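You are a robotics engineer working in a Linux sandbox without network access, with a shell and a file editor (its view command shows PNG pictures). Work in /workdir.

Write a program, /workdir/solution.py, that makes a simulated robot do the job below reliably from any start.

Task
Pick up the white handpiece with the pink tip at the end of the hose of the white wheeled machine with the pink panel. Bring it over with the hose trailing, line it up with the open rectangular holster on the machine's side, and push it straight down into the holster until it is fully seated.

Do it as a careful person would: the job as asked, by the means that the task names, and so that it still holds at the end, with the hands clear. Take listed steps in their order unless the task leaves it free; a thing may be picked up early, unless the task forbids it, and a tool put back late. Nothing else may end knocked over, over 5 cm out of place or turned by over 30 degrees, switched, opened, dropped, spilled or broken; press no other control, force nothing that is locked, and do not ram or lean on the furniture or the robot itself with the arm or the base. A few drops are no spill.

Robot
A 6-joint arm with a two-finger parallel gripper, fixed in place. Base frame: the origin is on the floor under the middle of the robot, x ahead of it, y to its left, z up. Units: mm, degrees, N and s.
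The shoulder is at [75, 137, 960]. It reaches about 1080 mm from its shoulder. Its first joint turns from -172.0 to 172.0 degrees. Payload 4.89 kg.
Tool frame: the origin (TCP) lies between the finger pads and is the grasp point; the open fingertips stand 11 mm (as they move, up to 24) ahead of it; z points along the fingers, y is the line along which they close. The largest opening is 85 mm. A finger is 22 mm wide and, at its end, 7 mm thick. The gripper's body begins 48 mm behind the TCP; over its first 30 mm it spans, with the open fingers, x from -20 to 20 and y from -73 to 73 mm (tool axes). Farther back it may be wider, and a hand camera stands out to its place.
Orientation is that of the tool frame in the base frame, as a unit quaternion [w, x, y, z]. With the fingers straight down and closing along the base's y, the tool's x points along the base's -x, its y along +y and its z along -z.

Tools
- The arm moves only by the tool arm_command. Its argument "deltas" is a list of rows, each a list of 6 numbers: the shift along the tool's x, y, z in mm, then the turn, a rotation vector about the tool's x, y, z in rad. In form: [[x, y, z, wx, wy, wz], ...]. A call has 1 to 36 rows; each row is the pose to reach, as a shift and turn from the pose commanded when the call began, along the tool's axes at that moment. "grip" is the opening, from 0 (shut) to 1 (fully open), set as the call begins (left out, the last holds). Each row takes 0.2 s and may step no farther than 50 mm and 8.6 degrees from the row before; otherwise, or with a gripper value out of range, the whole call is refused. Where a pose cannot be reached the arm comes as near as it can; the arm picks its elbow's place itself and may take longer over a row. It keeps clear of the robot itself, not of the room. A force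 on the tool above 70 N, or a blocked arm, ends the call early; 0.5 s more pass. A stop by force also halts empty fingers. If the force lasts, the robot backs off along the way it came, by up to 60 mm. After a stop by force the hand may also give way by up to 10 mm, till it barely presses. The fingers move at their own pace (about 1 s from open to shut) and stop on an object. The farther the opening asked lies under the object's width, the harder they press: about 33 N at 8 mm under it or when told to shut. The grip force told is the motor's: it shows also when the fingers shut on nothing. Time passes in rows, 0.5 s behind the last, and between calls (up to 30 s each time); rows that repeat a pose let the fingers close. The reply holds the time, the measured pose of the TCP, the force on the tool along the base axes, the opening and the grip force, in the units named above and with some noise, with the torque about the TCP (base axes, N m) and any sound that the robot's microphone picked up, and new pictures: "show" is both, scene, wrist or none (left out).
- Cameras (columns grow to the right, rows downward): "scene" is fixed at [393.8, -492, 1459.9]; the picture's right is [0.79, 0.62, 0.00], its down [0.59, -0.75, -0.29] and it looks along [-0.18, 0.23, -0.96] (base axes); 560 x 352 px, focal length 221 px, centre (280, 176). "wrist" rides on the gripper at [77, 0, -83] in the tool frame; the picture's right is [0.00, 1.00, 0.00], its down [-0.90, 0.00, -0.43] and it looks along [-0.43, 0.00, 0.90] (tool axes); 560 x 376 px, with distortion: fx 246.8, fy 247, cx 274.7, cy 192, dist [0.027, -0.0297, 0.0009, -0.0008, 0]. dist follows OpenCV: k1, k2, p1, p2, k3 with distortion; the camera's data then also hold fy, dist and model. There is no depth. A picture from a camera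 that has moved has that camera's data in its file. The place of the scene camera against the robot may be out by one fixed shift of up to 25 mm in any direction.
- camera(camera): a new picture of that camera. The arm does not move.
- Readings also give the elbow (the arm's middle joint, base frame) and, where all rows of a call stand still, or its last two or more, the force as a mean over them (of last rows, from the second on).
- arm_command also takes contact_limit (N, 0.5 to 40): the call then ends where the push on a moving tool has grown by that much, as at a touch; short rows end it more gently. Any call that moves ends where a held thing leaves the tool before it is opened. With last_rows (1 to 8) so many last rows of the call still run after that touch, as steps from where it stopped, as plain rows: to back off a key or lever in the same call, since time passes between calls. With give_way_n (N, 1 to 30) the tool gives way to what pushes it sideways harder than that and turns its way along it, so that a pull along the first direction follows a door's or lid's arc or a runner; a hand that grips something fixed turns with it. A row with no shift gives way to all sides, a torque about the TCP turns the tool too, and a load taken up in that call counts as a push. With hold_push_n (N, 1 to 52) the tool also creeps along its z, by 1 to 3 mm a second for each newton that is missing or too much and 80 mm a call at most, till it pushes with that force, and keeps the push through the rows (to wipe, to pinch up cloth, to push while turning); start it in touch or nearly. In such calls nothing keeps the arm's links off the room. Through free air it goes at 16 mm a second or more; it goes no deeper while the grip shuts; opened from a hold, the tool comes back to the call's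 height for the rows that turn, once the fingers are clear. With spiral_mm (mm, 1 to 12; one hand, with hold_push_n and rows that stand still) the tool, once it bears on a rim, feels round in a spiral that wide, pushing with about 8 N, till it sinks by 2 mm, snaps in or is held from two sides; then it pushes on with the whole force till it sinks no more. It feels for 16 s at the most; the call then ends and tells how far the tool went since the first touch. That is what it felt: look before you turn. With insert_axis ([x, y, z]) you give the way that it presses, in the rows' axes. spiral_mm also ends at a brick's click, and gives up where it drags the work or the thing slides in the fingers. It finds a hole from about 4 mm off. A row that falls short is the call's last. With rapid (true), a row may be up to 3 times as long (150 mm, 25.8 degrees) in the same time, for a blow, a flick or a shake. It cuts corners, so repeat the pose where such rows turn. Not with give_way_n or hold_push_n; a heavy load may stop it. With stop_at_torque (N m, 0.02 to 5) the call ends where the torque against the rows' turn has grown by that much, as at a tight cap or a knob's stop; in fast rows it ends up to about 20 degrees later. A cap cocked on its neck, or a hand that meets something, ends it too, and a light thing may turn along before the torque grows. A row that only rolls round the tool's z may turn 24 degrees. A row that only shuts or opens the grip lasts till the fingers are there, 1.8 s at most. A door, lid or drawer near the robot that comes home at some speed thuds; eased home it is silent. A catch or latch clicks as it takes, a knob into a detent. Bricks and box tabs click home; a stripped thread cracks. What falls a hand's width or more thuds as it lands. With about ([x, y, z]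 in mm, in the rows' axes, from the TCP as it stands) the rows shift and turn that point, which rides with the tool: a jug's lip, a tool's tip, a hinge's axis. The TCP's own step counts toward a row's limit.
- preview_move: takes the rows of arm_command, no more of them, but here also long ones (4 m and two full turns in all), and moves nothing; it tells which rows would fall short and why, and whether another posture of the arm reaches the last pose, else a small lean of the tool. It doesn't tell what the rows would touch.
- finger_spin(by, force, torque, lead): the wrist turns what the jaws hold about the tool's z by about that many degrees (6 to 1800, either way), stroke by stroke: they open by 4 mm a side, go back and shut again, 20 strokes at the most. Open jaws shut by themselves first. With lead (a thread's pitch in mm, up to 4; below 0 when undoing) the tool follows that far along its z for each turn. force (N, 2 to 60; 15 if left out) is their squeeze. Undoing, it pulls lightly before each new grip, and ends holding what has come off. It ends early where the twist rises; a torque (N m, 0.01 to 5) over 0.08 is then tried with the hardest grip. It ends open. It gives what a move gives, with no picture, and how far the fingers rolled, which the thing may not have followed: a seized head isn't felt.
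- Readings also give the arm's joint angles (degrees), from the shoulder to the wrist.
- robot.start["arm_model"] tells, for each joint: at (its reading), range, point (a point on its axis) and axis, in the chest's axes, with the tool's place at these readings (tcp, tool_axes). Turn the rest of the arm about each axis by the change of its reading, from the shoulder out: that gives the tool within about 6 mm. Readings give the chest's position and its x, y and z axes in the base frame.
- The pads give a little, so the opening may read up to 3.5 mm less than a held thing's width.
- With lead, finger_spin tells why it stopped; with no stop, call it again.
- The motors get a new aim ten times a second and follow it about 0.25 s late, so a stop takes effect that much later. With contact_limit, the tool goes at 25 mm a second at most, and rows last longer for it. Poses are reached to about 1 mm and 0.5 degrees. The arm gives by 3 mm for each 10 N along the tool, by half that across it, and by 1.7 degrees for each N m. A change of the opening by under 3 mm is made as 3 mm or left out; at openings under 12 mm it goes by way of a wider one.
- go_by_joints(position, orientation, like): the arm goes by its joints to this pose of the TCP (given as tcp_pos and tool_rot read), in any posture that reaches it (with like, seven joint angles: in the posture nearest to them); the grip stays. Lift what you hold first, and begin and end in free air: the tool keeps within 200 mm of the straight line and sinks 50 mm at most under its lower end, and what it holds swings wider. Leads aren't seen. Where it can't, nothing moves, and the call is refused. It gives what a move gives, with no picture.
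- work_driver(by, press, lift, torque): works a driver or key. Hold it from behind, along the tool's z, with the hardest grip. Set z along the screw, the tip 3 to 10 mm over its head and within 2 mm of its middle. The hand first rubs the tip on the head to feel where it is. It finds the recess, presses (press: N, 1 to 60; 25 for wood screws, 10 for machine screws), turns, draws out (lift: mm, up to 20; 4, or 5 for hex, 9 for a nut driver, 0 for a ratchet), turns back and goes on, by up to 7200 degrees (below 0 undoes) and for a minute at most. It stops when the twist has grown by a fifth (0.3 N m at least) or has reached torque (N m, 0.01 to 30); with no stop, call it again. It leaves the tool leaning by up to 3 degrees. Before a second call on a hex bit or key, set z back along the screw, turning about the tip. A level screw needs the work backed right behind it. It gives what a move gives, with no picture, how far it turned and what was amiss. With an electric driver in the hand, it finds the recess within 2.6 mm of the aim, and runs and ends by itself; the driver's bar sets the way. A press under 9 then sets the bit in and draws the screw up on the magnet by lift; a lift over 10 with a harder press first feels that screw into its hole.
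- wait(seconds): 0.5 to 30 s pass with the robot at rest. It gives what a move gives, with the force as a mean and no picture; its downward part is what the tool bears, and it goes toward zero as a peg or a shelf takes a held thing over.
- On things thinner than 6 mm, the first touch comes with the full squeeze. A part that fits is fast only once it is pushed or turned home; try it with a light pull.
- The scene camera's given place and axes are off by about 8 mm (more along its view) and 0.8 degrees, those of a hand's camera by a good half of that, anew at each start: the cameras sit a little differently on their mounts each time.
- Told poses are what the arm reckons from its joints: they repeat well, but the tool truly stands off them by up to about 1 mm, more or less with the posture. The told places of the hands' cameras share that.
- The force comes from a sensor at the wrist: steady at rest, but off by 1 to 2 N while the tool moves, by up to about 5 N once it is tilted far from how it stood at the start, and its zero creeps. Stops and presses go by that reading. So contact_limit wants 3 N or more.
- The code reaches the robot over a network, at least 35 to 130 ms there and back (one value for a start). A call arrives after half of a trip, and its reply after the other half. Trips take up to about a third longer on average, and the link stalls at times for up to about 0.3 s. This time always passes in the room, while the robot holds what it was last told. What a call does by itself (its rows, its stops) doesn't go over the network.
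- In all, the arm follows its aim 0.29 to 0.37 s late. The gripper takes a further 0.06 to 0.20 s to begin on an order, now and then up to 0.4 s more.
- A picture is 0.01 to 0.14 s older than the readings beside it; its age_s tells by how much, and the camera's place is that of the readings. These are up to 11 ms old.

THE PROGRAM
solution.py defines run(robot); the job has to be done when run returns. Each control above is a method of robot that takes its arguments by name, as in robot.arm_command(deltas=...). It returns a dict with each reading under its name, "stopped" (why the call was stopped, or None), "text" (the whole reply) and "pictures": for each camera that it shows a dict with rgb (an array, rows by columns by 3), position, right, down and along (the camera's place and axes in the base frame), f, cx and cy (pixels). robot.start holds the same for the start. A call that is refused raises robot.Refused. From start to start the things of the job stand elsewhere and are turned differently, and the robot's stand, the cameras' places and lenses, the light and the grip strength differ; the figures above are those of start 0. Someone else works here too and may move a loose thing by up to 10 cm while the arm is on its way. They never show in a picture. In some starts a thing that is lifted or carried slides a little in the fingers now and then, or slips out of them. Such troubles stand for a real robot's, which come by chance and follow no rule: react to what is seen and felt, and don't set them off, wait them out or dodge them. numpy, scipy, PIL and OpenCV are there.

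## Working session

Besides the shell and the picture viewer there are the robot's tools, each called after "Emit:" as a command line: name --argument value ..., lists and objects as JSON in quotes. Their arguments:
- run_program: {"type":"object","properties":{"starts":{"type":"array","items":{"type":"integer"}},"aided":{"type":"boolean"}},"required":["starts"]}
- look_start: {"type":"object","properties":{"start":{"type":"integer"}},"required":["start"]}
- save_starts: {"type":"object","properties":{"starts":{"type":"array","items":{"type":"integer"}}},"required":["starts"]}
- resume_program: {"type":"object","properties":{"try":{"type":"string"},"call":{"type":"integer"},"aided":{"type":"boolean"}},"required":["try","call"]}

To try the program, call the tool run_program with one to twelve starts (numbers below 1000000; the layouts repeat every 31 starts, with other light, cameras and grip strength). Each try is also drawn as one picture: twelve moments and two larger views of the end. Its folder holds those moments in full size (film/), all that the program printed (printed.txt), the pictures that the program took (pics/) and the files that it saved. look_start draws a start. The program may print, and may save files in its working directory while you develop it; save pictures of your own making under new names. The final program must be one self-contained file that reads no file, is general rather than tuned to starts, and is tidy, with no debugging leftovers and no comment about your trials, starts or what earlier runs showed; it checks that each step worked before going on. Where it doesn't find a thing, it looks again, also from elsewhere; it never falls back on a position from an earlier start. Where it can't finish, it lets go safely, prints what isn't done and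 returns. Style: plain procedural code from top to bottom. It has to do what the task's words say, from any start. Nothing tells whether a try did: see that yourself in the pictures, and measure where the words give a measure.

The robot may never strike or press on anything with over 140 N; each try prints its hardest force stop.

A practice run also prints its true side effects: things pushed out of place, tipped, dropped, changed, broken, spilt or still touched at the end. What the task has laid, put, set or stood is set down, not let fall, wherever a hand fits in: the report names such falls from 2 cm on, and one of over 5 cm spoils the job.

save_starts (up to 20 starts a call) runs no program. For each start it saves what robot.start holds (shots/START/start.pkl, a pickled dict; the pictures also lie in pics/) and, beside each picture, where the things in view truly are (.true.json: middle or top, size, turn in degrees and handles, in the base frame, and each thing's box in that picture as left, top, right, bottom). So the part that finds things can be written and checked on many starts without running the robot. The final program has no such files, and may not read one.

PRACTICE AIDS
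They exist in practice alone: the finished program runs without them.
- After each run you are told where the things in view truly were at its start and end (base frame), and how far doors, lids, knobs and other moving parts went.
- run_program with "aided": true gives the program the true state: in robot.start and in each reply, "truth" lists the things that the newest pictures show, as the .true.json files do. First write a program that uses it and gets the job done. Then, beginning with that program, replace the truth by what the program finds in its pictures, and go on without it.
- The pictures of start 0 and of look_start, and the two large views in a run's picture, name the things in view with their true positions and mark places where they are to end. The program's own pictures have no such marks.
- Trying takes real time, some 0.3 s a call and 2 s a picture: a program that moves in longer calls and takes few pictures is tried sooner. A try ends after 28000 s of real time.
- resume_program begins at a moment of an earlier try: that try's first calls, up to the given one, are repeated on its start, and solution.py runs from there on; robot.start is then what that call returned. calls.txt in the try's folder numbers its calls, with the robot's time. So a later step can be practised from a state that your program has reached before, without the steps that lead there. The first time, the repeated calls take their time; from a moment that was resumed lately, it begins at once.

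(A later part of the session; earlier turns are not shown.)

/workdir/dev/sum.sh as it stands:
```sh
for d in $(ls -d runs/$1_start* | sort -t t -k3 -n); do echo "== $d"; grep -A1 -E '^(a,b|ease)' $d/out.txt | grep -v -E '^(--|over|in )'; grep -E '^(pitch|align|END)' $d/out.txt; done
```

View /workdir/dev/a.png

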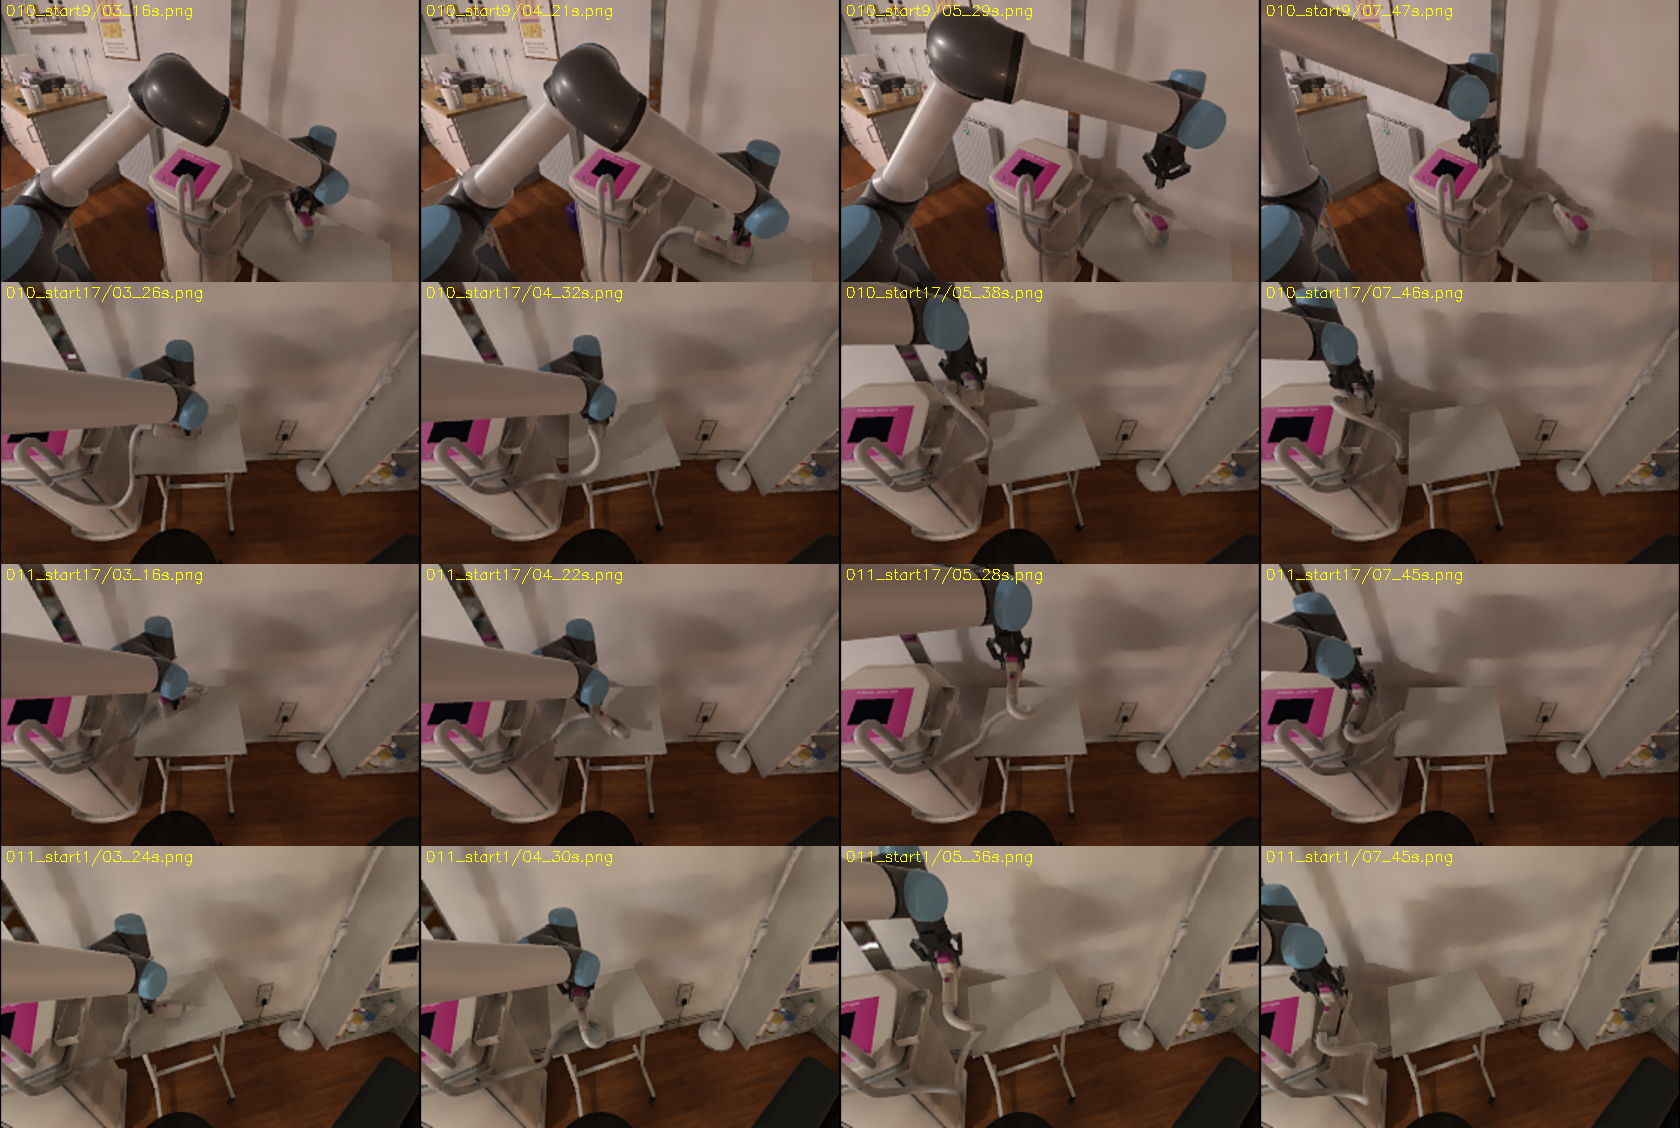

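```bash
cd /workdir; (cat dev/base.py; echo "MODE=lambda a: -360 if a<-115 else 0"; cat dev/exp3.py) > solution.py
```

```text
(no output)
```

Emit:
run_program --starts '[18,2,3,4,6,12,14,19,10]' --aided true

```text
start 18: the program ran to its end; ended at 69 s after 28 calls; force stops 0; side effects: none; picture: runs/012_start18/film.png
truly, at the start (base frame, mm): light pulse handpiece middle [741.0, -521.0, 712.0], turned 139.0 degrees; handpiece holster top [649.0, -252.0, 779.0], turned -94.0 degrees; charging dock middle [-3007.0, -311.0, 894.0], turned -83.0 degrees; handpiece hose middle [620.0, -267.0, 622.0]
truly, at the end (base frame, mm): light pulse handpiece middle [648.0, -256.0, 833.0], turned -88.0 degrees; charging dock middle [-3007.0, -311.0, 894.0], turned -83.0 degrees; handpiece trigger button middle [631.0, -257.0, 839.0], slid to -0.0 (shut 0.0, open 4.0); light pulse machine ready button middle [559.0, -97.0, 789.0], slid to -0.0 (shut 0.0, open 4.0); light pulse machine plus button middle [566.0, 12.0, 789.0], slid to -0.0 (shut 0.0, open 4.0); handpiece hose middle [503.0, -255.0, 667.0]; light pulse machine minus button middle [569.0, 52.0, 789.0], slid to -0.0 (shut 0.0, open 4.0)
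truly, parts that move: light pulse machine ready button slides from 0 (shut) to 4 (open) mm: -0 at the start, -0 to -0 on the way, -0 at the end; handpiece trigger button slides from 0 (shut) to 4 (open) mm: -0 at the start, -0 to -0 on the way, -0 at the end; light pulse machine plus button slides from 0 (shut) to 4 (open) mm: -0 at the start, -0 to -0 on the way, -0 at the end; light pulse machine minus button slides from 0 (shut) to 4 (open) mm: -0 at the start, -0 to -0 on the way, -0 at the end

start 2: the program ran to its end; ended at 60 s after 24 calls; force stops 0; side effects: none; picture: runs/012_start2/film.png
truly, at the start (base frame, mm): light pulse handpiece middle [767.0, -410.0, 712.0], turned 2.0 degrees; handpiece holster top [673.0, -157.0, 779.0], turned -86.0 degrees; light pulse machine plus button middle [555.0, 94.0, 789.0], slid to -0.0 (shut 0.0, open 4.0); light pulse machine minus button middle [552.0, 134.0, 789.0], slid to -0.0 (shut 0.0, open 4.0); light pulse machine ready button middle [562.0, -16.0, 789.0], slid to -0.0 (shut 0.0, open 4.0)
truly, at the end (base frame, mm): light pulse handpiece middle [672.0, -156.0, 838.0], turned -81.0 degrees; handpiece holster top [673.0, -155.0, 779.0], turned -86.0 degrees; handpiece trigger button middle [656.0, -158.0, 845.0], slid to -0.0 (shut 0.0, open 4.0); light pulse machine ready button middle [564.0, -12.0, 789.0], slid to -0.0 (shut 0.0, open 4.0); light pulse machine plus button middle [557.0, 97.0, 789.0], slid to -0.0 (shut 0.0, open 4.0); light pulse machine minus button middle [554.0, 137.0, 789.0], slid to -0.0 (shut 0.0, open 4.0); handpiece hose middle [471.0, -160.0, 668.0]
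truly, parts that move: light pulse machine plus button slides from 0 (shut) to 4 (open) mm: -0 at the start, -0 to -0 on the way, -0 at the end; light pulse machine minus button slides from 0 (shut) to 4 (open) mm: -0 at the start, -0 to -0 on the way, -0 at the end; light pulse machine ready button slides from 0 (shut) to 4 (open) mm: -0 at the start, -0 to -0 on the way, -0 at the end; handpiece trigger button slides from 0 (shut) to 4 (open) mm: -0 at the start, -0 to -0 on the way, -0 at the end

start 3: the program ran to its end; ended at 59 s after 24 calls; force stops 0; side effects: none; picture: runs/012_start3/film.png
truly, at the start (base frame, mm): light pulse handpiece middle [801.0, -388.0, 712.0], turned -11.0 degrees; handpiece holster top [664.0, -148.0, 779.0], turned -84.0 degrees; charging dock middle [-3044.0, -881.0, 894.0], turned -106.0 degrees; light pulse machine ready button middle [549.0, -10.0, 789.0], slid to -0.0 (shut 0.0, open 4.0); light pulse machine plus button middle [537.0, 99.0, 789.0], slid to -0.0 (shut 0.0, open 4.0); light pulse machine minus button middle [533.0, 139.0, 789.0], slid to -0.0 (shut 0.0, open 4.0); handpiece hose middle [604.0, -344.0, 686.0]
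truly, at the end (base frame, mm): light pulse handpiece middle [658.0, -148.0, 831.0], turned -80.0 degrees; charging dock middle [-3044.0, -881.0, 894.0], turned -106.0 degrees; handpiece trigger button middle [641.0, -150.0, 836.0], slid to -0.0 (shut 0.0, open 4.0); light pulse machine ready button middle [549.0, -7.0, 789.0], slid to -0.0 (shut 0.0, open 4.0); light pulse machine plus button middle [539.0, 102.0, 789.0], slid to -0.0 (shut 0.0, open 4.0); handpiece hose middle [486.0, -170.0, 687.0]; light pulse machine minus button middle [535.0, 142.0, 789.0], slid to -0.0 (shut 0.0, open 4.0)
truly, parts that move: light pulse machine ready button slides from 0 (shut) to 4 (open) mm: -0 at the start, -0 to -0 on the way, -0 at the end; light pulse machine plus button slides from 0 (shut) to 4 (open) mm: -0 at the start, -0 to -0 on the way, -0 at the end; light pulse machine minus button slides from 0 (shut) to 4 (open) mm: -0 at the start, -0 to -0 on the way, -0 at the end; handpiece trigger button slides from 0 (shut) to 4 (open) mm: -0 at the start, -0 to -0 on the way, -0 at the end

start 4: the program ran to its end; ended at 58 s after 23 calls; force stops 0; side effects: none; picture: runs/012_start4/film.png
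truly, at the start (base frame, mm): light pulse handpiece middle [694.0, -458.0, 712.0], turned -11.0 degrees; handpiece holster top [693.0, -192.0, 779.0], turned -84.0 degrees; charging dock middle [-2914.0, -827.0, 894.0], turned -104.0 degrees; light pulse machine ready button middle [579.0, -54.0, 789.0], slid to -0.0 (shut 0.0, open 4.0); light pulse machine plus button middle [568.0, 56.0, 789.0], slid to -0.0 (shut 0.0, open 4.0); light pulse machine minus button middle [564.0, 96.0, 789.0], slid to -0.0 (shut 0.0, open 4.0)
truly, at the end (base frame, mm): light pulse handpiece middle [692.0, -193.0, 833.0], turned -79.0 degrees; handpiece holster top [694.0, -192.0, 779.0], turned -84.0 degrees; charging dock middle [-2914.0, -827.0, 894.0], turned -104.0 degrees; handpiece trigger button middle [675.0, -195.0, 839.0], slid to -0.0 (shut 0.0, open 4.0); light pulse machine ready button middle [580.0, -53.0, 789.0], slid to -0.0 (shut 0.0, open 4.0); light pulse machine plus button middle [569.0, 56.0, 789.0], slid to -0.0 (shut 0.0, open 4.0); light pulse machine minus button middle [565.0, 96.0, 789.0], slid to -0.0 (shut 0.0, open 4.0); handpiece hose middle [516.0, -195.0, 648.0]
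truly, parts that move: light pulse machine ready button slides from 0 (shut) to 4 (open) mm: -0 at the start, -0 to -0 on the way, -0 at the end; light pulse machine plus button slides from 0 (shut) to 4 (open) mm: -0 at the start, -0 to -0 on the way, -0 at the end; light pulse machine minus button slides from 0 (shut) to 4 (open) mm: -0 at the start, -0 to -0 on the way, -0 at the end; handpiece trigger button slides from 0 (shut) to 4 (open) mm: -0 at the start, -0 to -0 on the way, -0 at the end

start 6: the program ran to its end; ended at 61 s after 26 calls; force stops 0; side effects: none; picture: runs/012_start6/film.png
truly, at the start (base frame, mm): light pulse handpiece middle [735.0, -294.0, 712.0], turned 57.0 degrees; charging dock middle [-2986.0, -586.0, 894.0], turned 9.0 degrees; handpiece hose middle [637.0, -287.0, 666.0]; handpiece trigger button middle [749.0, -303.0, 717.0], slid to -0.0 (shut 0.0, open 4.0)
truly, at the end (base frame, mm): light pulse handpiece middle [739.0, -143.0, 849.0], turned -82.0 degrees; charging dock middle [-2986.0, -586.0, 894.0], turned 9.0 degrees; handpiece trigger button middle [724.0, -145.0, 858.0], slid to -0.0 (shut 0.0, open 4.0); light pulse machine ready button middle [630.0, 8.0, 789.0], slid to -0.0 (shut 0.0, open 4.0); light pulse machine plus button middle [627.0, 118.0, 789.0], slid to -0.0 (shut 0.0, open 4.0); handpiece hose middle [527.0, -144.0, 701.0]; light pulse machine minus button middle [627.0, 158.0, 789.0], slid to -0.0 (shut 0.0, open 4.0)
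truly, parts that move: handpiece trigger button slides from 0 (shut) to 4 (open) mm: -0 at the start, -0 to -0 on the way, -0 at the end; light pulse machine ready button slides from 0 (shut) to 4 (open) mm: -0 at the start, -0 to -0 on the way, -0 at the end; light pulse machine plus button slides from 0 (shut) to 4 (open) mm: -0 at the start, -0 to -0 on the way, -0 at the end; light pulse machine minus button slides from 0 (shut) to 4 (open) mm: -0 at the start, -0 to -0 on the way, -0 at the end

start 12: the program ran to its end; ended at 66 s after 25 calls; force stops 0; side effects: handpiece was dropped, not set down; handpiece was not pressed home; picture: runs/012_start12/film.png
truly, at the start (base frame, mm): light pulse handpiece middle [715.0, -531.0, 712.0], turned 8.0 degrees; handpiece holster top [652.0, -207.0, 779.0], turned -89.0 degrees; handpiece hose middle [550.0, -421.0, 675.0]
truly, at the end (base frame, mm): light pulse handpiece middle [646.0, -462.0, 713.0], turned 30.0 degrees; handpiece holster top [629.0, -203.0, 779.0], turned -93.0 degrees; light pulse machine ready button middle [538.0, -49.0, 789.0], slid to -0.0 (shut 0.0, open 4.0); light pulse machine plus button middle [544.0, 61.0, 789.0], slid to -0.0 (shut 0.0, open 4.0); handpiece trigger button middle [655.0, -477.0, 719.0], slid to -0.0 (shut 0.0, open 4.0); light pulse machine minus button middle [546.0, 101.0, 789.0], slid to -0.0 (shut 0.0, open 4.0); handpiece hose middle [520.0, -383.0, 667.0]
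truly, parts that move: light pulse machine ready button slides from 0 (shut) to 4 (open) mm: -0 at the start, -0 to -0 on the way, -0 at the end; handpiece trigger button slides from 0 (shut) to 4 (open) mm: -0 at the start, -0 to -0 on the way, -0 at the end; light pulse machine plus button slides from 0 (shut) to 4 (open) mm: -0 at the start, -0 to -0 on the way, -0 at the end; light pulse machine minus button slides from 0 (shut) to 4 (open) mm: -0 at the start, -0 to -0 on the way, -0 at the end

start 14: the program ran to its end; ended at 56 s after 23 calls; force stops 0; side effects: none; picture: runs/012_start14/film.png
truly, at the start (base frame, mm): light pulse handpiece middle [639.0, -484.0, 712.0], turned -8.0 degrees; handpiece holster top [701.0, -248.0, 779.0], turned -95.0 degrees; charging dock middle [-3048.0, -195.0, 894.0], turned -16.0 degrees
truly, at the end (base frame, mm): light pulse handpiece middle [699.0, -248.0, 834.0], turned -90.0 degrees; charging dock middle [-3048.0, -195.0, 894.0], turned -16.0 degrees; handpiece trigger button middle [682.0, -247.0, 840.0], slid to -0.0 (shut 0.0, open 4.0); light pulse machine ready button middle [616.0, -89.0, 789.0], slid to -0.0 (shut 0.0, open 4.0); light pulse machine plus button middle [627.0, 20.0, 789.0], slid to -0.0 (shut 0.0, open 4.0); light pulse machine minus button middle [630.0, 60.0, 789.0], slid to -0.0 (shut 0.0, open 4.0); handpiece hose middle [522.0, -216.0, 654.0]
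truly, parts that move: light pulse machine ready button slides from 0 (shut) to 4 (open) mm: -0 at the start, -0 to -0 on the way, -0 at the end; handpiece trigger button slides from 0 (shut) to 4 (open) mm: -0 at the start, -0 to -0 on the way, -0 at the end; light pulse machine plus button slides from 0 (shut) to 4 (open) mm: -0 at the start, -0 to -0 on the way, -0 at the end; stool seat turns from 0 (shut) to 360 (open) degrees: -0 at the start, -0 to -0 on the way, -0 at the end; light pulse machine minus button slides from 0 (shut) to 4 (open) mm: -0 at the start, -0 to -0 on the way, -0 at the end

start 19: the program ran to its end; ended at 57 s after 24 calls; force stops 0; side effects: none; picture: runs/012_start19/film.png
truly, at the start (base frame, mm): light pulse handpiece middle [697.0, -520.0, 712.0], turned -48.0 degrees; handpiece holster top [657.0, -235.0, 779.0], turned -94.0 degrees; charging dock middle [-3020.0, -261.0, 894.0], turned 105.0 degrees; handpiece hose middle [488.0, -367.0, 627.0]; handpiece trigger button middle [685.0, -531.0, 717.0], slid to -0.0 (shut 0.0, open 4.0)
truly, at the end (base frame, mm): light pulse handpiece middle [657.0, -234.0, 831.0], turned -90.0 degrees; handpiece holster top [657.0, -234.0, 779.0], turned -94.0 degrees; charging dock middle [-3020.0, -261.0, 894.0], turned 105.0 degrees; handpiece trigger button middle [640.0, -234.0, 836.0], slid to -0.0 (shut 0.0, open 4.0); light pulse machine ready button middle [568.0, -78.0, 789.0], slid to -0.0 (shut 0.0, open 4.0); light pulse machine plus button middle [576.0, 31.0, 789.0], slid to -0.0 (shut 0.0, open 4.0); light pulse machine minus button middle [579.0, 71.0, 789.0], slid to -0.0 (shut 0.0, open 4.0); handpiece hose middle [461.0, -201.0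, 650.0]
truly, parts that move: handpiece trigger button slides from 0 (shut) to 4 (open) mm: -0 at the start, -0 to -0 on the way, -0 at the end; light pulse machine ready button slides from 0 (shut) to 4 (open) mm: -0 at the start, -0 to -0 on the way, -0 at the end; light pulse machine plus button slides from 0 (shut) to 4 (open) mm: -0 at the start, -0 to -0 on the way, -0 at the end; light pulse machine minus button slides from 0 (shut) to 4 (open) mm: -0 at the start, -0 to -0 on the way, -0 at the end

start 10: the program ran to its end; ended at 55 s after 23 calls; force stops 0; side effects: none; picture: runs/012_start10/film.png
truly, at the start (base frame, mm): light pulse handpiece middle [625.0, -591.0, 712.0], turned -92.0 degrees; handpiece holster top [656.0, -333.0, 779.0], turned -97.0 degrees; handpiece hose middle [462.0, -379.0, 589.0]
truly, at the end (base frame, mm): light pulse handpiece middle [660.0, -335.0, 831.0], turned -92.0 degrees; handpiece trigger button middle [643.0, -334.0, 836.0], slid to -0.0 (shut 0.0, open 4.0); light pulse machine ready button middle [574.0, -174.0, 789.0], slid to -0.0 (shut 0.0, open 4.0); light pulse machine plus button middle [587.0, -65.0, 789.0], slid to -0.0 (shut 0.0, open 4.0); light pulse machine minus button middle [591.0, -25.0, 789.0], slid to -0.0 (shut 0.0, open 4.0); handpiece hose middle [474.0, -293.0, 636.0]
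truly, parts that move: light pulse machine ready button slides from 0 (shut) to 4 (open) mm: -0 at the start, -0 to -0 on the way, -0 at the end; light pulse machine plus button slides from 0 (shut) to 4 (open) mm: -0 at the start, -0 to -0 on the way, -0 at the end; light pulse machine minus button slides from 0 (shut) to 4 (open) mm: -0 at the start, -0 to -0 on the way, -0 at the end; handpiece trigger button slides from 0 (shut) to 4 (open) mm: -0 at the start, -0 to -0 on the way, -0 at the end
```

```bash
cd /workdir; bash dev/sum.sh 012
```

```text
== runs/012_start2
a,b 92.0 4.0 0 rel [  76. -259.  -67.]
ease 44.5 [704.6, -154.4, 840.0] F [-0.6 -3.   4.8] T [-0.62  0.37  1.  ] w 53.1 None 
      hp [-3. -5. 52.] yaw 5.0 tilt 2 [0.03 0.01 1.  ] mach [0. 2. 0.] 
pitch -3.0 grip at 32 63
align 32.8 [709.5, -151.7, 881.1] F [-1.9 -3.5 -3.5] T [-0.64  0.54  1.07] w 50.5 None 
END hp [-1. -1. 59.] yaw 5.0 tilt 7 [0.09 0.08 0.99] mach [0. 2. 0.] 
== runs/012_start3
a,b 79.0 6.0 0 rel [ 111. -253.  -67.]
ease 42.5 [694.3, -144.4, 840.2] F [-0.8 -4.1  4.2] T [-0.64  0.08  1.02] w 52.4 None 
      hp [-5. -1. 51.] yaw 3.0 tilt 1 [ 0.01 -0.    1.  ] mach [0. 0. 0.] 
pitch -11.0 grip at 31 65
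align 30.4 [708.3, -143.1, 888.8] F [-1.6 -3.9 -3.4] T [-0.52  0.5   1.01] w 51.6 None 
END hp [-6.  1. 52.] yaw 4.0 tilt 5 [-0.    0.09  1.  ] mach [0. 0. 0.] 
== runs/012_start4
a,b 79.0 6.0 0 rel [ -27. -265.  -67.]
ease 41.3 [727.3, -188.4, 839.6] F [-0.7 -4.1  4.1] T [-0.5   0.24  0.89] w 50.4 None 
      hp [-1.  0. 51.] yaw 1.0 tilt 1 [0.02 0.01 1.  ] mach [1. 0. 0.] 
pitch 1.0 grip at 34 63
align 31.1 [725.9, -186.7, 880.7] F [-0.8 -3.9 -4. ] T [-0.69  0.38  0.87] w 49.9 None 
END hp [-2. -1. 54.] yaw 5.0 tilt 5 [0.02 0.09 1.  ] mach [1. 0. 0.] 
== runs/012_start6
a,b 147 2.0 -180 rel [  -6. -154.  -67.]
ease 45.8 [764.6, -138.3, 839.9] F [ 2.1 -1.6  4.3] T [-0.32 -0.1   0.68] w 53.3 None 
      hp [-7. -3. 51.] yaw 5.0 tilt 1 None mach [0. 0. 0.] 
pitch -14.0 grip at 30 65
align 33.9 [783.6, -137.1, 890.2] F [-1.6 -2.7 -5. ] T [-0.45  0.52  0.93] w 51.2 None 
END hp [ 3. -3. 70.] yaw 6.0 tilt 15 [0.26 0.02 0.97] mach [0. 0. 0.] 
== runs/012_start10
a,b -2.0 -7.0 0 rel [   1. -260.  -67.]
ease 39.2 [693.2, -337.8, 839.6] F [-0.8 -1.7  2.5] T [-0.41 -0.45  0.52] w 49.9 None 
      hp [ 2.  1. 50.] yaw 0.0 tilt 0 [0. 0. 1.] mach [ 1. -1.  0.] 
pitch 10.0 grip at 37 64
align 26.9 [680.3, -335.3, 899.2] F [-0.3 -2.6 -6.9] T [-0.5  -0.46  0.48] w 49.9 None 
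END hp [ 3. -1. 52.] yaw 4.0 tilt 5 [-0.02  0.09  1.  ] mach [ 1. -1.  0.] 
== runs/012_start12
a,b 98.0 1.0 0 rel [  57. -325.  -67.]
ease 49.6 [680.9, -206.6, 853.9] F [ 0.8 -2.7  4.5] T [-0.41  0.59  0.62] w 51.6 None 
      hp [23. -5. 84.] yaw 8.0 tilt 29 [0.49 0.07 0.87] mach [-22.   4.   0.] 
pitch -47.0 grip at 20 64
align 34.8 [738.3, -206.1, 902.1] F [-0.2 -2.9 -3.9] T [-0.23  0.39  0.74] w 50.8 None 
END hp [  31. -258.  -66.] yaw 123.0 tilt 3 [0.05 0.03 1.  ] mach [-23.   4.   0.] 
== runs/012_start14
a,b 82.0 -5.0 0 rel [ -41. -241.  -67.]
ease 40.8 [733.9, -250.8, 838.8] F [-0.9 -3.2  4.3] T [-0.58  0.31  0.87] w 51.9 None 
      hp [-1. -2. 52.] yaw 3.0 tilt 2 [0.03 0.   1.  ] mach [0. 0. 0.] 
pitch 1.0 grip at 32 64
align 31.0 [734.2, -249.0, 881.8] F [-1.9 -3.5 -4.8] T [-0.69  0.39  0.9 ] w 50.3 None 
END hp [-2. -0. 55.] yaw 5.0 tilt 5 [0.03 0.08 1.  ] mach [0. 0. 0.] 
== runs/012_start18
a,b -131 -364.0 180 rel [ 111. -262.  -67.]
ease 53.9 [679.5, -254.6, 839.1] F [-0.9 -1.   6.1] T [0.29 0.21 0.46] w 50.0 None 
      hp [ 2.  0. 51.] yaw 1.0 tilt 1 None mach [0. 0. 0.] 
pitch 11.0 grip at 30 67
align 41.9 [664.7, -252.7, 902.9] F [-1.9 -1.  -5.5] T [0.08 0.55 0.46] w 50.0 None 
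END hp [-1. -4. 54.] yaw 6.0 tilt 3 [0.05 0.   1.  ] mach [0. 0. 0.] 
== runs/012_start19
a,b 42.0 -4.0 0 rel [  60. -282.  -67.]
ease 41.0 [691.2, -237.5, 839.0] F [-0.6 -3.4  3.7] T [-0.5   0.06  0.96] w 51.1 None 
      hp [ 1. -3. 51.] yaw 2.0 tilt 1 [0.01 0.   1.  ] mach [0. 1. 0.] 
pitch 3.0 grip at 34 63
align 29.9 [687.7, -235.8, 884.1] F [-0.7 -3.5 -5.3] T [-0.75  0.08  0.91] w 50.0 None 
END hp [ 0.  0. 52.] yaw 4.0 tilt 6 [-0.01  0.11  0.99] mach [0. 1. 0.] 
```

```bash
cd /workdir; ls; ls dev runs; cat dev/base.py; cat dev/exp3.py; cat dev/sum.sh dev/geo.py dev/tile.py
```

```text
dev
pics
runs
shots
solution.py
start0
dev:
a.png
b.png
base.py
exp1.py
exp2.py
exp3.py
geo.py
m_scene0.png
m_scene1.png
m_wrist0.png
m_wrist1.png
mont.py
sum.sh
tile.py
z.png

runs:
002_start1
003_start7
004_start7
005_start0
005_start1
005_start2
005_start5
005_start6
005_start7
006_start1
007_start1
008_start0
008_start1
008_start2
008_start5
008_start6
008_start7
009_start0
009_start1
009_start15
009_start17
009_start2
009_start6
010_start0
010_start11
010_start13
010_start15
010_start16
010_start17
010_start18
010_start5
010_start8
010_start9
011_start0
011_start1
011_start17
012_start10
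012_start12
012_start14
012_start18
012_start19
012_start2
012_start3
012_start4
012_start6
import numpy as np, pickle
from scipy.spatial.transform import Rotation as Rot
R0=np.array([[-1.,0,0],[0,1,0],[0,0,-1]])
def rz(d): return Rot.from_euler('z',d,degrees=True).as_matrix()
def pose(r):
    w,x,y,z=r['tool_rot']; return np.array(r['tcp_pos'],float), Rot.from_quat([x,y,z,w]).as_matrix()
def down(yaw,pitch=0,roll=0): return rz(yaw)@Rot.from_euler('yx',[pitch,roll],degrees=True).as_matrix()@R0
S={}
LOG=[]
def call(robot,**k):
    r=robot.arm_command(**k); S['r']=r; LOG.append(r)
    return r
def go(robot,p,R,step=40,rstep=8,hold=1,**k):
    p0,Rc=pose(S['r'])
    d=Rc.T@(np.array(p,float)-p0); w=Rot.from_matrix(Rc.T@R).as_rotvec()
    n=int(max(1,np.ceil(np.linalg.norm(d)/step),np.ceil(np.degrees(np.linalg.norm(w))/rstep)))
    n=min(n,36-hold)
    rows=[list(d*i/n)+list(w*i/n) for i in range(1,n+1)]
    rows+=[rows[-1]]*hold
    return call(robot,deltas=[[float(v) for v in r] for r in rows],**k)
def thing(r,name):
    t=r.get('truth')
    if isinstance(t,dict): t=t.get('things',t)
    for x in t or []:
        if x['name']==name: return x
def brief(r,tag=''):
    print(tag,r['clock'],r['tcp_pos'],r['tool_rot'],'F',r['wrist_force'],'T',r['wrist_torque'],'w',r['gripper_width'],r['gripper_force'],r['joint angles'],r['stopped'])
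def save(): pickle.dump(LOG,open('log.pkl','wb'))
def hpinfo(r):
    h=thing(r,'light pulse handpiece'); t=thing(r,'handpiece trigger button'); o=thing(r,'handpiece holster')
    print('      hp',h and (h['centre'],h['yaw'],h['tilt'],h['foot_top_z']),t and (t['axis'],t['now']),o and (o['top'],o['yaw']),r.get('heard',''))
def short(r,tag=''):
    print(tag,r['clock'],r['tcp_pos'],'F',r.get('mean force',r['wrist_force']),'T',r['wrist_torque'],'w',r['gripper_width'],r['stopped'] and r['stopped'][:60],r.get('heard',''))
HEAD={67:-203,122:-148,57:147,73:-197,126:-144,176:-94,139:-131}
OUT=[]
def say(*a): OUT.append(' '.join(str(x) for x in a))
def run(robot):
    try: go_(robot)
    finally:
        save(); open('out.txt','w').write('\n'.join(OUT)+'\n')
def go_(robot):
    r=S['r']=robot.start
    r=go(robot,[620,-330,1050],down(0),show='wrist')
    hp=thing(r,'light pulse handpiece'); ho=thing(r,'handpiece holster')
    c=np.array(hp['centre']); t=np.array(ho['top']); a=hp['yaw']+90; b0=b=ho['yaw']+90
    a=HEAD.get(int(hp['yaw']),a)
    b+=MODE(a-b)
    flip=-180 if max(a,b)>135 else 180 if min(a,b)<-210 else 0
    U,W=33,63
    say('a,b',a,b,flip,'rel',np.round(rz(-b0)@(c-t)))
    g=c+rz(a)@[U,0,W-50]
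    def info(r):
        h=thing(r,'light pulse handpiece'); k=thing(r,'handpiece trigger button'); o=thing(r,'handpiece holster') or ho
        if not h: return None
        m=rz(-o['yaw']-90)
        return 'hp',np.round(m@(np.array(h['centre'])-o['top'])),'yaw',h['yaw']-o['yaw'],'tilt',h['tilt'],k and np.round(-m@k['axis'],2),'mach',np.array(o['top'])-t,r.get('heard','')
    def note(tag,r):
        m=rz(-yaw[0])
        say(tag,r['clock'],r['tcp_pos'],'F',np.round(m@r.get('mean force',r['wrist_force']),1),'T',np.round(m@r['wrist_torque'],2),'w',r['gripper_width'],r['stopped'] and r['stopped'][:60],r.get('heard',''))
        if r.get('pictures'): say('     ',*(info(r) or []))
    def step(tag,p,R,**k):
        r=go(robot,p,R,**k); note(tag,r); return r
    yaw=[a]
    step('over',[g[0],g[1],1000],down((a+flip)/2))
    r=step('over',g+[0,0,130],down(a+flip),show='wrist')
    hp=thing(r,'light pulse handpiece'); c=np.array(hp['centre']); a+=(hp['yaw']+90-a+180)%360-180; g=c+rz(a)@[U,0,W-50]
    step('at',g,down(a+flip),step=20,hold=2)
    r=call(robot,deltas=[[0]*6]*6,grip=0); note('grip',r)
    g=np.array(r['tcp_pos'])
    step('lift',g+[0,0,45],down(a+flip),step=12,hold=3,show='wrist')
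    st=t+rz(b0)@[10,-270,0]; st[2]=662+45+W
    n=int(np.ceil(abs(a-b)/45))
    g2=g+[0,0,45]
    for i in range(1,n+1):
        yaw[0]=a+(b-a)*i/n
        s=min(1,2*i/n)
        cc=(g2-rz(a)@[U,0,0])*(1-s)+st*s
        step('turn %d'%yaw[0],cc+rz(yaw[0])@[U,0,0],down(yaw[0]+flip),step=15,rstep=5,hold=3)
    e=t+rz(b)@[U,0,W]
    p=st+rz(b)@[U,0,0]; p[2]=e[2]+95
    step('raise',p,down(b+flip),step=20,hold=3)
    step('carry',(p+e+[0,0,95])/2,down(b+flip),step=20,hold=3)
    r=step('carry',e+[0,0,95],down(b+flip),step=20,show='both',hold=3)
    h=thing(r,'light pulse handpiece'); o=thing(r,'handpiece holster') or ho
    p,R=pose(r)
    d=rz(-b)@(np.array(h['centre'])-p)
    th=np.radians(h['tilt'])*np.sign(d[0]*(50-W)-d[2]*(-U))*-1
    gu,gw=-(d[0]*np.cos(th)+d[2]*np.sin(th)),50-(-d[0]*np.sin(th)+d[2]*np.cos(th))
    say('pitch',np.round(np.degrees(th)),'grip at',round(gu),round(gw))
    dy=(o['yaw']-h['yaw']+90)%180-90
    R=down(b+flip+np.clip(dy,-5,5)*0.7)
    def arc(th):
        e=-85 if th>0 else 78
        du=gu-e
        return np.array(o['top'])+rz(b)@[e+du*np.cos(th)-gw*np.sin(th),0,du*np.sin(th)+gw*np.cos(th)]
    r=step('align',arc(th)+[0,0,36],R,step=10,hold=3)
    r=step('in',arc(th),R,step=4,contact_limit=15,hold=0)
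    if abs(th)>0.04:
        r=step('level',arc(th/2),R,step=4,contact_limit=25,hold=0)
    r=step('level',arc(0)-[0,0,4],R,step=4,show='wrist',contact_limit=25,hold=0)
    r=call(robot,deltas=[[0]*6]*14,hold_push_n=48); note('push',r)
    r=call(robot,deltas=[[0]*6]*10,hold_push_n=4,show='wrist'); note('ease',r)
    r=call(robot,deltas=[[0]*6]*5,grip=55/85,show='wrist'); note('open',r)
    r=call(robot,deltas=[[0]*6]*5,grip=62/85); note('open',r)
    p,R=pose(r)
    step('up',p+[0,0,12],R,step=3,hold=1)
    r=call(robot,deltas=[[0]*6]*5,grip=72/85); note('open',r)
    step('up',p+[0,0,140],R,step=10,hold=1)
    robot.wait(seconds=3)
    r=robot.camera(camera='wrist'); say('END',*(info(r) or []))
for d in $(ls -d runs/$1_start* | sort -t t -k3 -n); do echo "== $d"; grep -A1 -E '^(a,b|ease)' $d/out.txt | grep -v -E '^(--|over|in )'; grep -E '^(pitch|align|END)' $d/out.txt; done
import numpy as np, cv2, pickle
from scipy.spatial.transform import Rotation as Rot
def rz(d): return Rot.from_euler('z',d,degrees=True).as_matrix()
def project(pic,P):
    P=np.asarray(P,float)-pic['position']
    x=P@pic['right'];y=P@pic['down'];z=P@pic['along']
    x=x/z;y=y/z
    k1,k2,p1,p2,k3=pic.get('dist',np.zeros(5))
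    r2=x*x+y*y; g=1+r2*(k1+r2*(k2+r2*k3))
    xd=x*g+2*p1*x*y+p2*(r2+2*x*x); yd=y*g+p1*(r2+2*y*y)+2*p2*x*y
    return np.stack([pic['f']*xd+pic['cx'],pic.get('fy',pic['f'])*yd+pic['cy']],-1)
def rect(pic,o,a,b,ra,rb,s=4):
    A,B=np.meshgrid(np.arange(ra[0],ra[1],1/s),np.arange(rb[1],rb[0],-1/s))
    uv=project(pic,o+A[...,None]*a+B[...,None]*b).astype(np.float32)
    im=cv2.remap(pic['rgb'][:,:,::-1].copy(),uv[...,0],uv[...,1],cv2.INTER_CUBIC)
    im=np.clip(im*1.3,0,255).astype(np.uint8)
    for x in range(int(np.ceil(ra[0]/10))*10,ra[1],10):
        for y in range(int(np.ceil(rb[0]/10))*10,rb[1],10):
            cv2.circle(im,(int((x-ra[0])*s),int((rb[1]-y)*s)),2 if x%50==0 and y%50==0 else 1,(0,0,255) if x==0 or y==0 else (0,255,0),-1)
    return im
import sys,cv2,numpy as np
out=sys.argv[1]; cols=int(sys.argv[2]); sc=float(sys.argv[3])
ims=[]
for f in sys.argv[4:]:
    im=cv2.imread(f); im=cv2.resize(im,(int(560*sc),int(376*sc)),interpolation=cv2.INTER_CUBIC)
    cv2.putText(im,'/'.join(f.split('/')[-3::2]),(5,15),0,0.5,(0,255,255),1); ims.append(im)
while len(ims)%cols: ims.append(np.zeros_like(ims[0]))
cv2.imwrite(out,np.vstack([np.hstack(ims[i:i+cols]) for i in range(0,len(ims),cols)]))
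```

View /workdir/start0/pics/000_wrist.png

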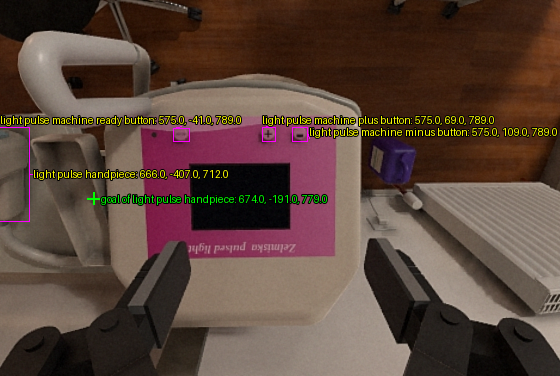

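```bash
cd /workdir; (cat dev/base.py; echo "MODE=lambda a: -360 if a<-115 else 180 if a>40 else 0"; cat dev/exp3.py) > solution.py; for s in $(seq 0 19); do python3 - <<EOF
import json,glob
f=glob.glob('shots/$s/pics/*.true.json')
import itertools
d={}
for x in f:
    t=json.load(open(x)); t=t.get('things',t) if isinstance(t,dict) else t
    for k in t: d[k['name']]=k
h=d.get('light pulse handpiece');o=d.get('handpiece holster')
print($s,h and (h['centre'],h['yaw']),o and (o['top'],o['yaw']))
EOF
done
```

```text
0 ([666.0, -407.0, 712.0], 67.0) ([674.0, -191.0, 779.0], -90.0)
1 ([665.0, -557.0, 712.0], 122.0) ([641.0, -258.0, 779.0], -96.0)
2 ([767.0, -410.0, 712.0], 2.0) ([673.0, -157.0, 779.0], -86.0)
3 ([801.0, -388.0, 712.0], -11.0) ([664.0, -148.0, 779.0], -84.0)
4 ([694.0, -458.0, 712.0], -11.0) ([693.0, -192.0, 779.0], -84.0)
5 ([678.0, -337.0, 712.0], -99.0) ([672.0, -201.0, 779.0], -93.0)
6 ([735.0, -294.0, 712.0], 57.0) None
7 ([784.0, -362.0, 712.0], -18.0) ([739.0, -99.0, 779.0], -85.0)
8 ([739.0, -356.0, 712.0], -80.0) ([680.0, -191.0, 779.0], -87.0)
9 ([762.0, -381.0, 712.0], 126.0) ([640.0, -158.0, 779.0], -90.0)
10 ([625.0, -591.0, 712.0], -92.0) ([656.0, -333.0, 779.0], -97.0)
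11 ([651.0, -546.0, 712.0], -142.0) ([692.0, -308.0, 779.0], -97.0)
12 ([715.0, -531.0, 712.0], 8.0) ([652.0, -207.0, 779.0], -89.0)
13 ([767.0, -475.0, 712.0], -45.0) ([666.0, -240.0, 779.0], -91.0)
14 ([639.0, -484.0, 712.0], -8.0) ([701.0, -248.0, 779.0], -95.0)
15 ([754.0, -317.0, 712.0], 176.0) ([689.0, -132.0, 779.0], -87.0)
16 ([762.0, -436.0, 712.0], -137.0) ([750.0, -170.0, 779.0], -84.0)
17 ([825.0, -344.0, 712.0], 73.0) ([672.0, -86.0, 779.0], -83.0)
18 ([741.0, -521.0, 712.0], 139.0) ([649.0, -252.0, 779.0], -94.0)
19 ([697.0, -520.0, 712.0], -48.0) ([657.0, -235.0, 779.0], -94.0)
```

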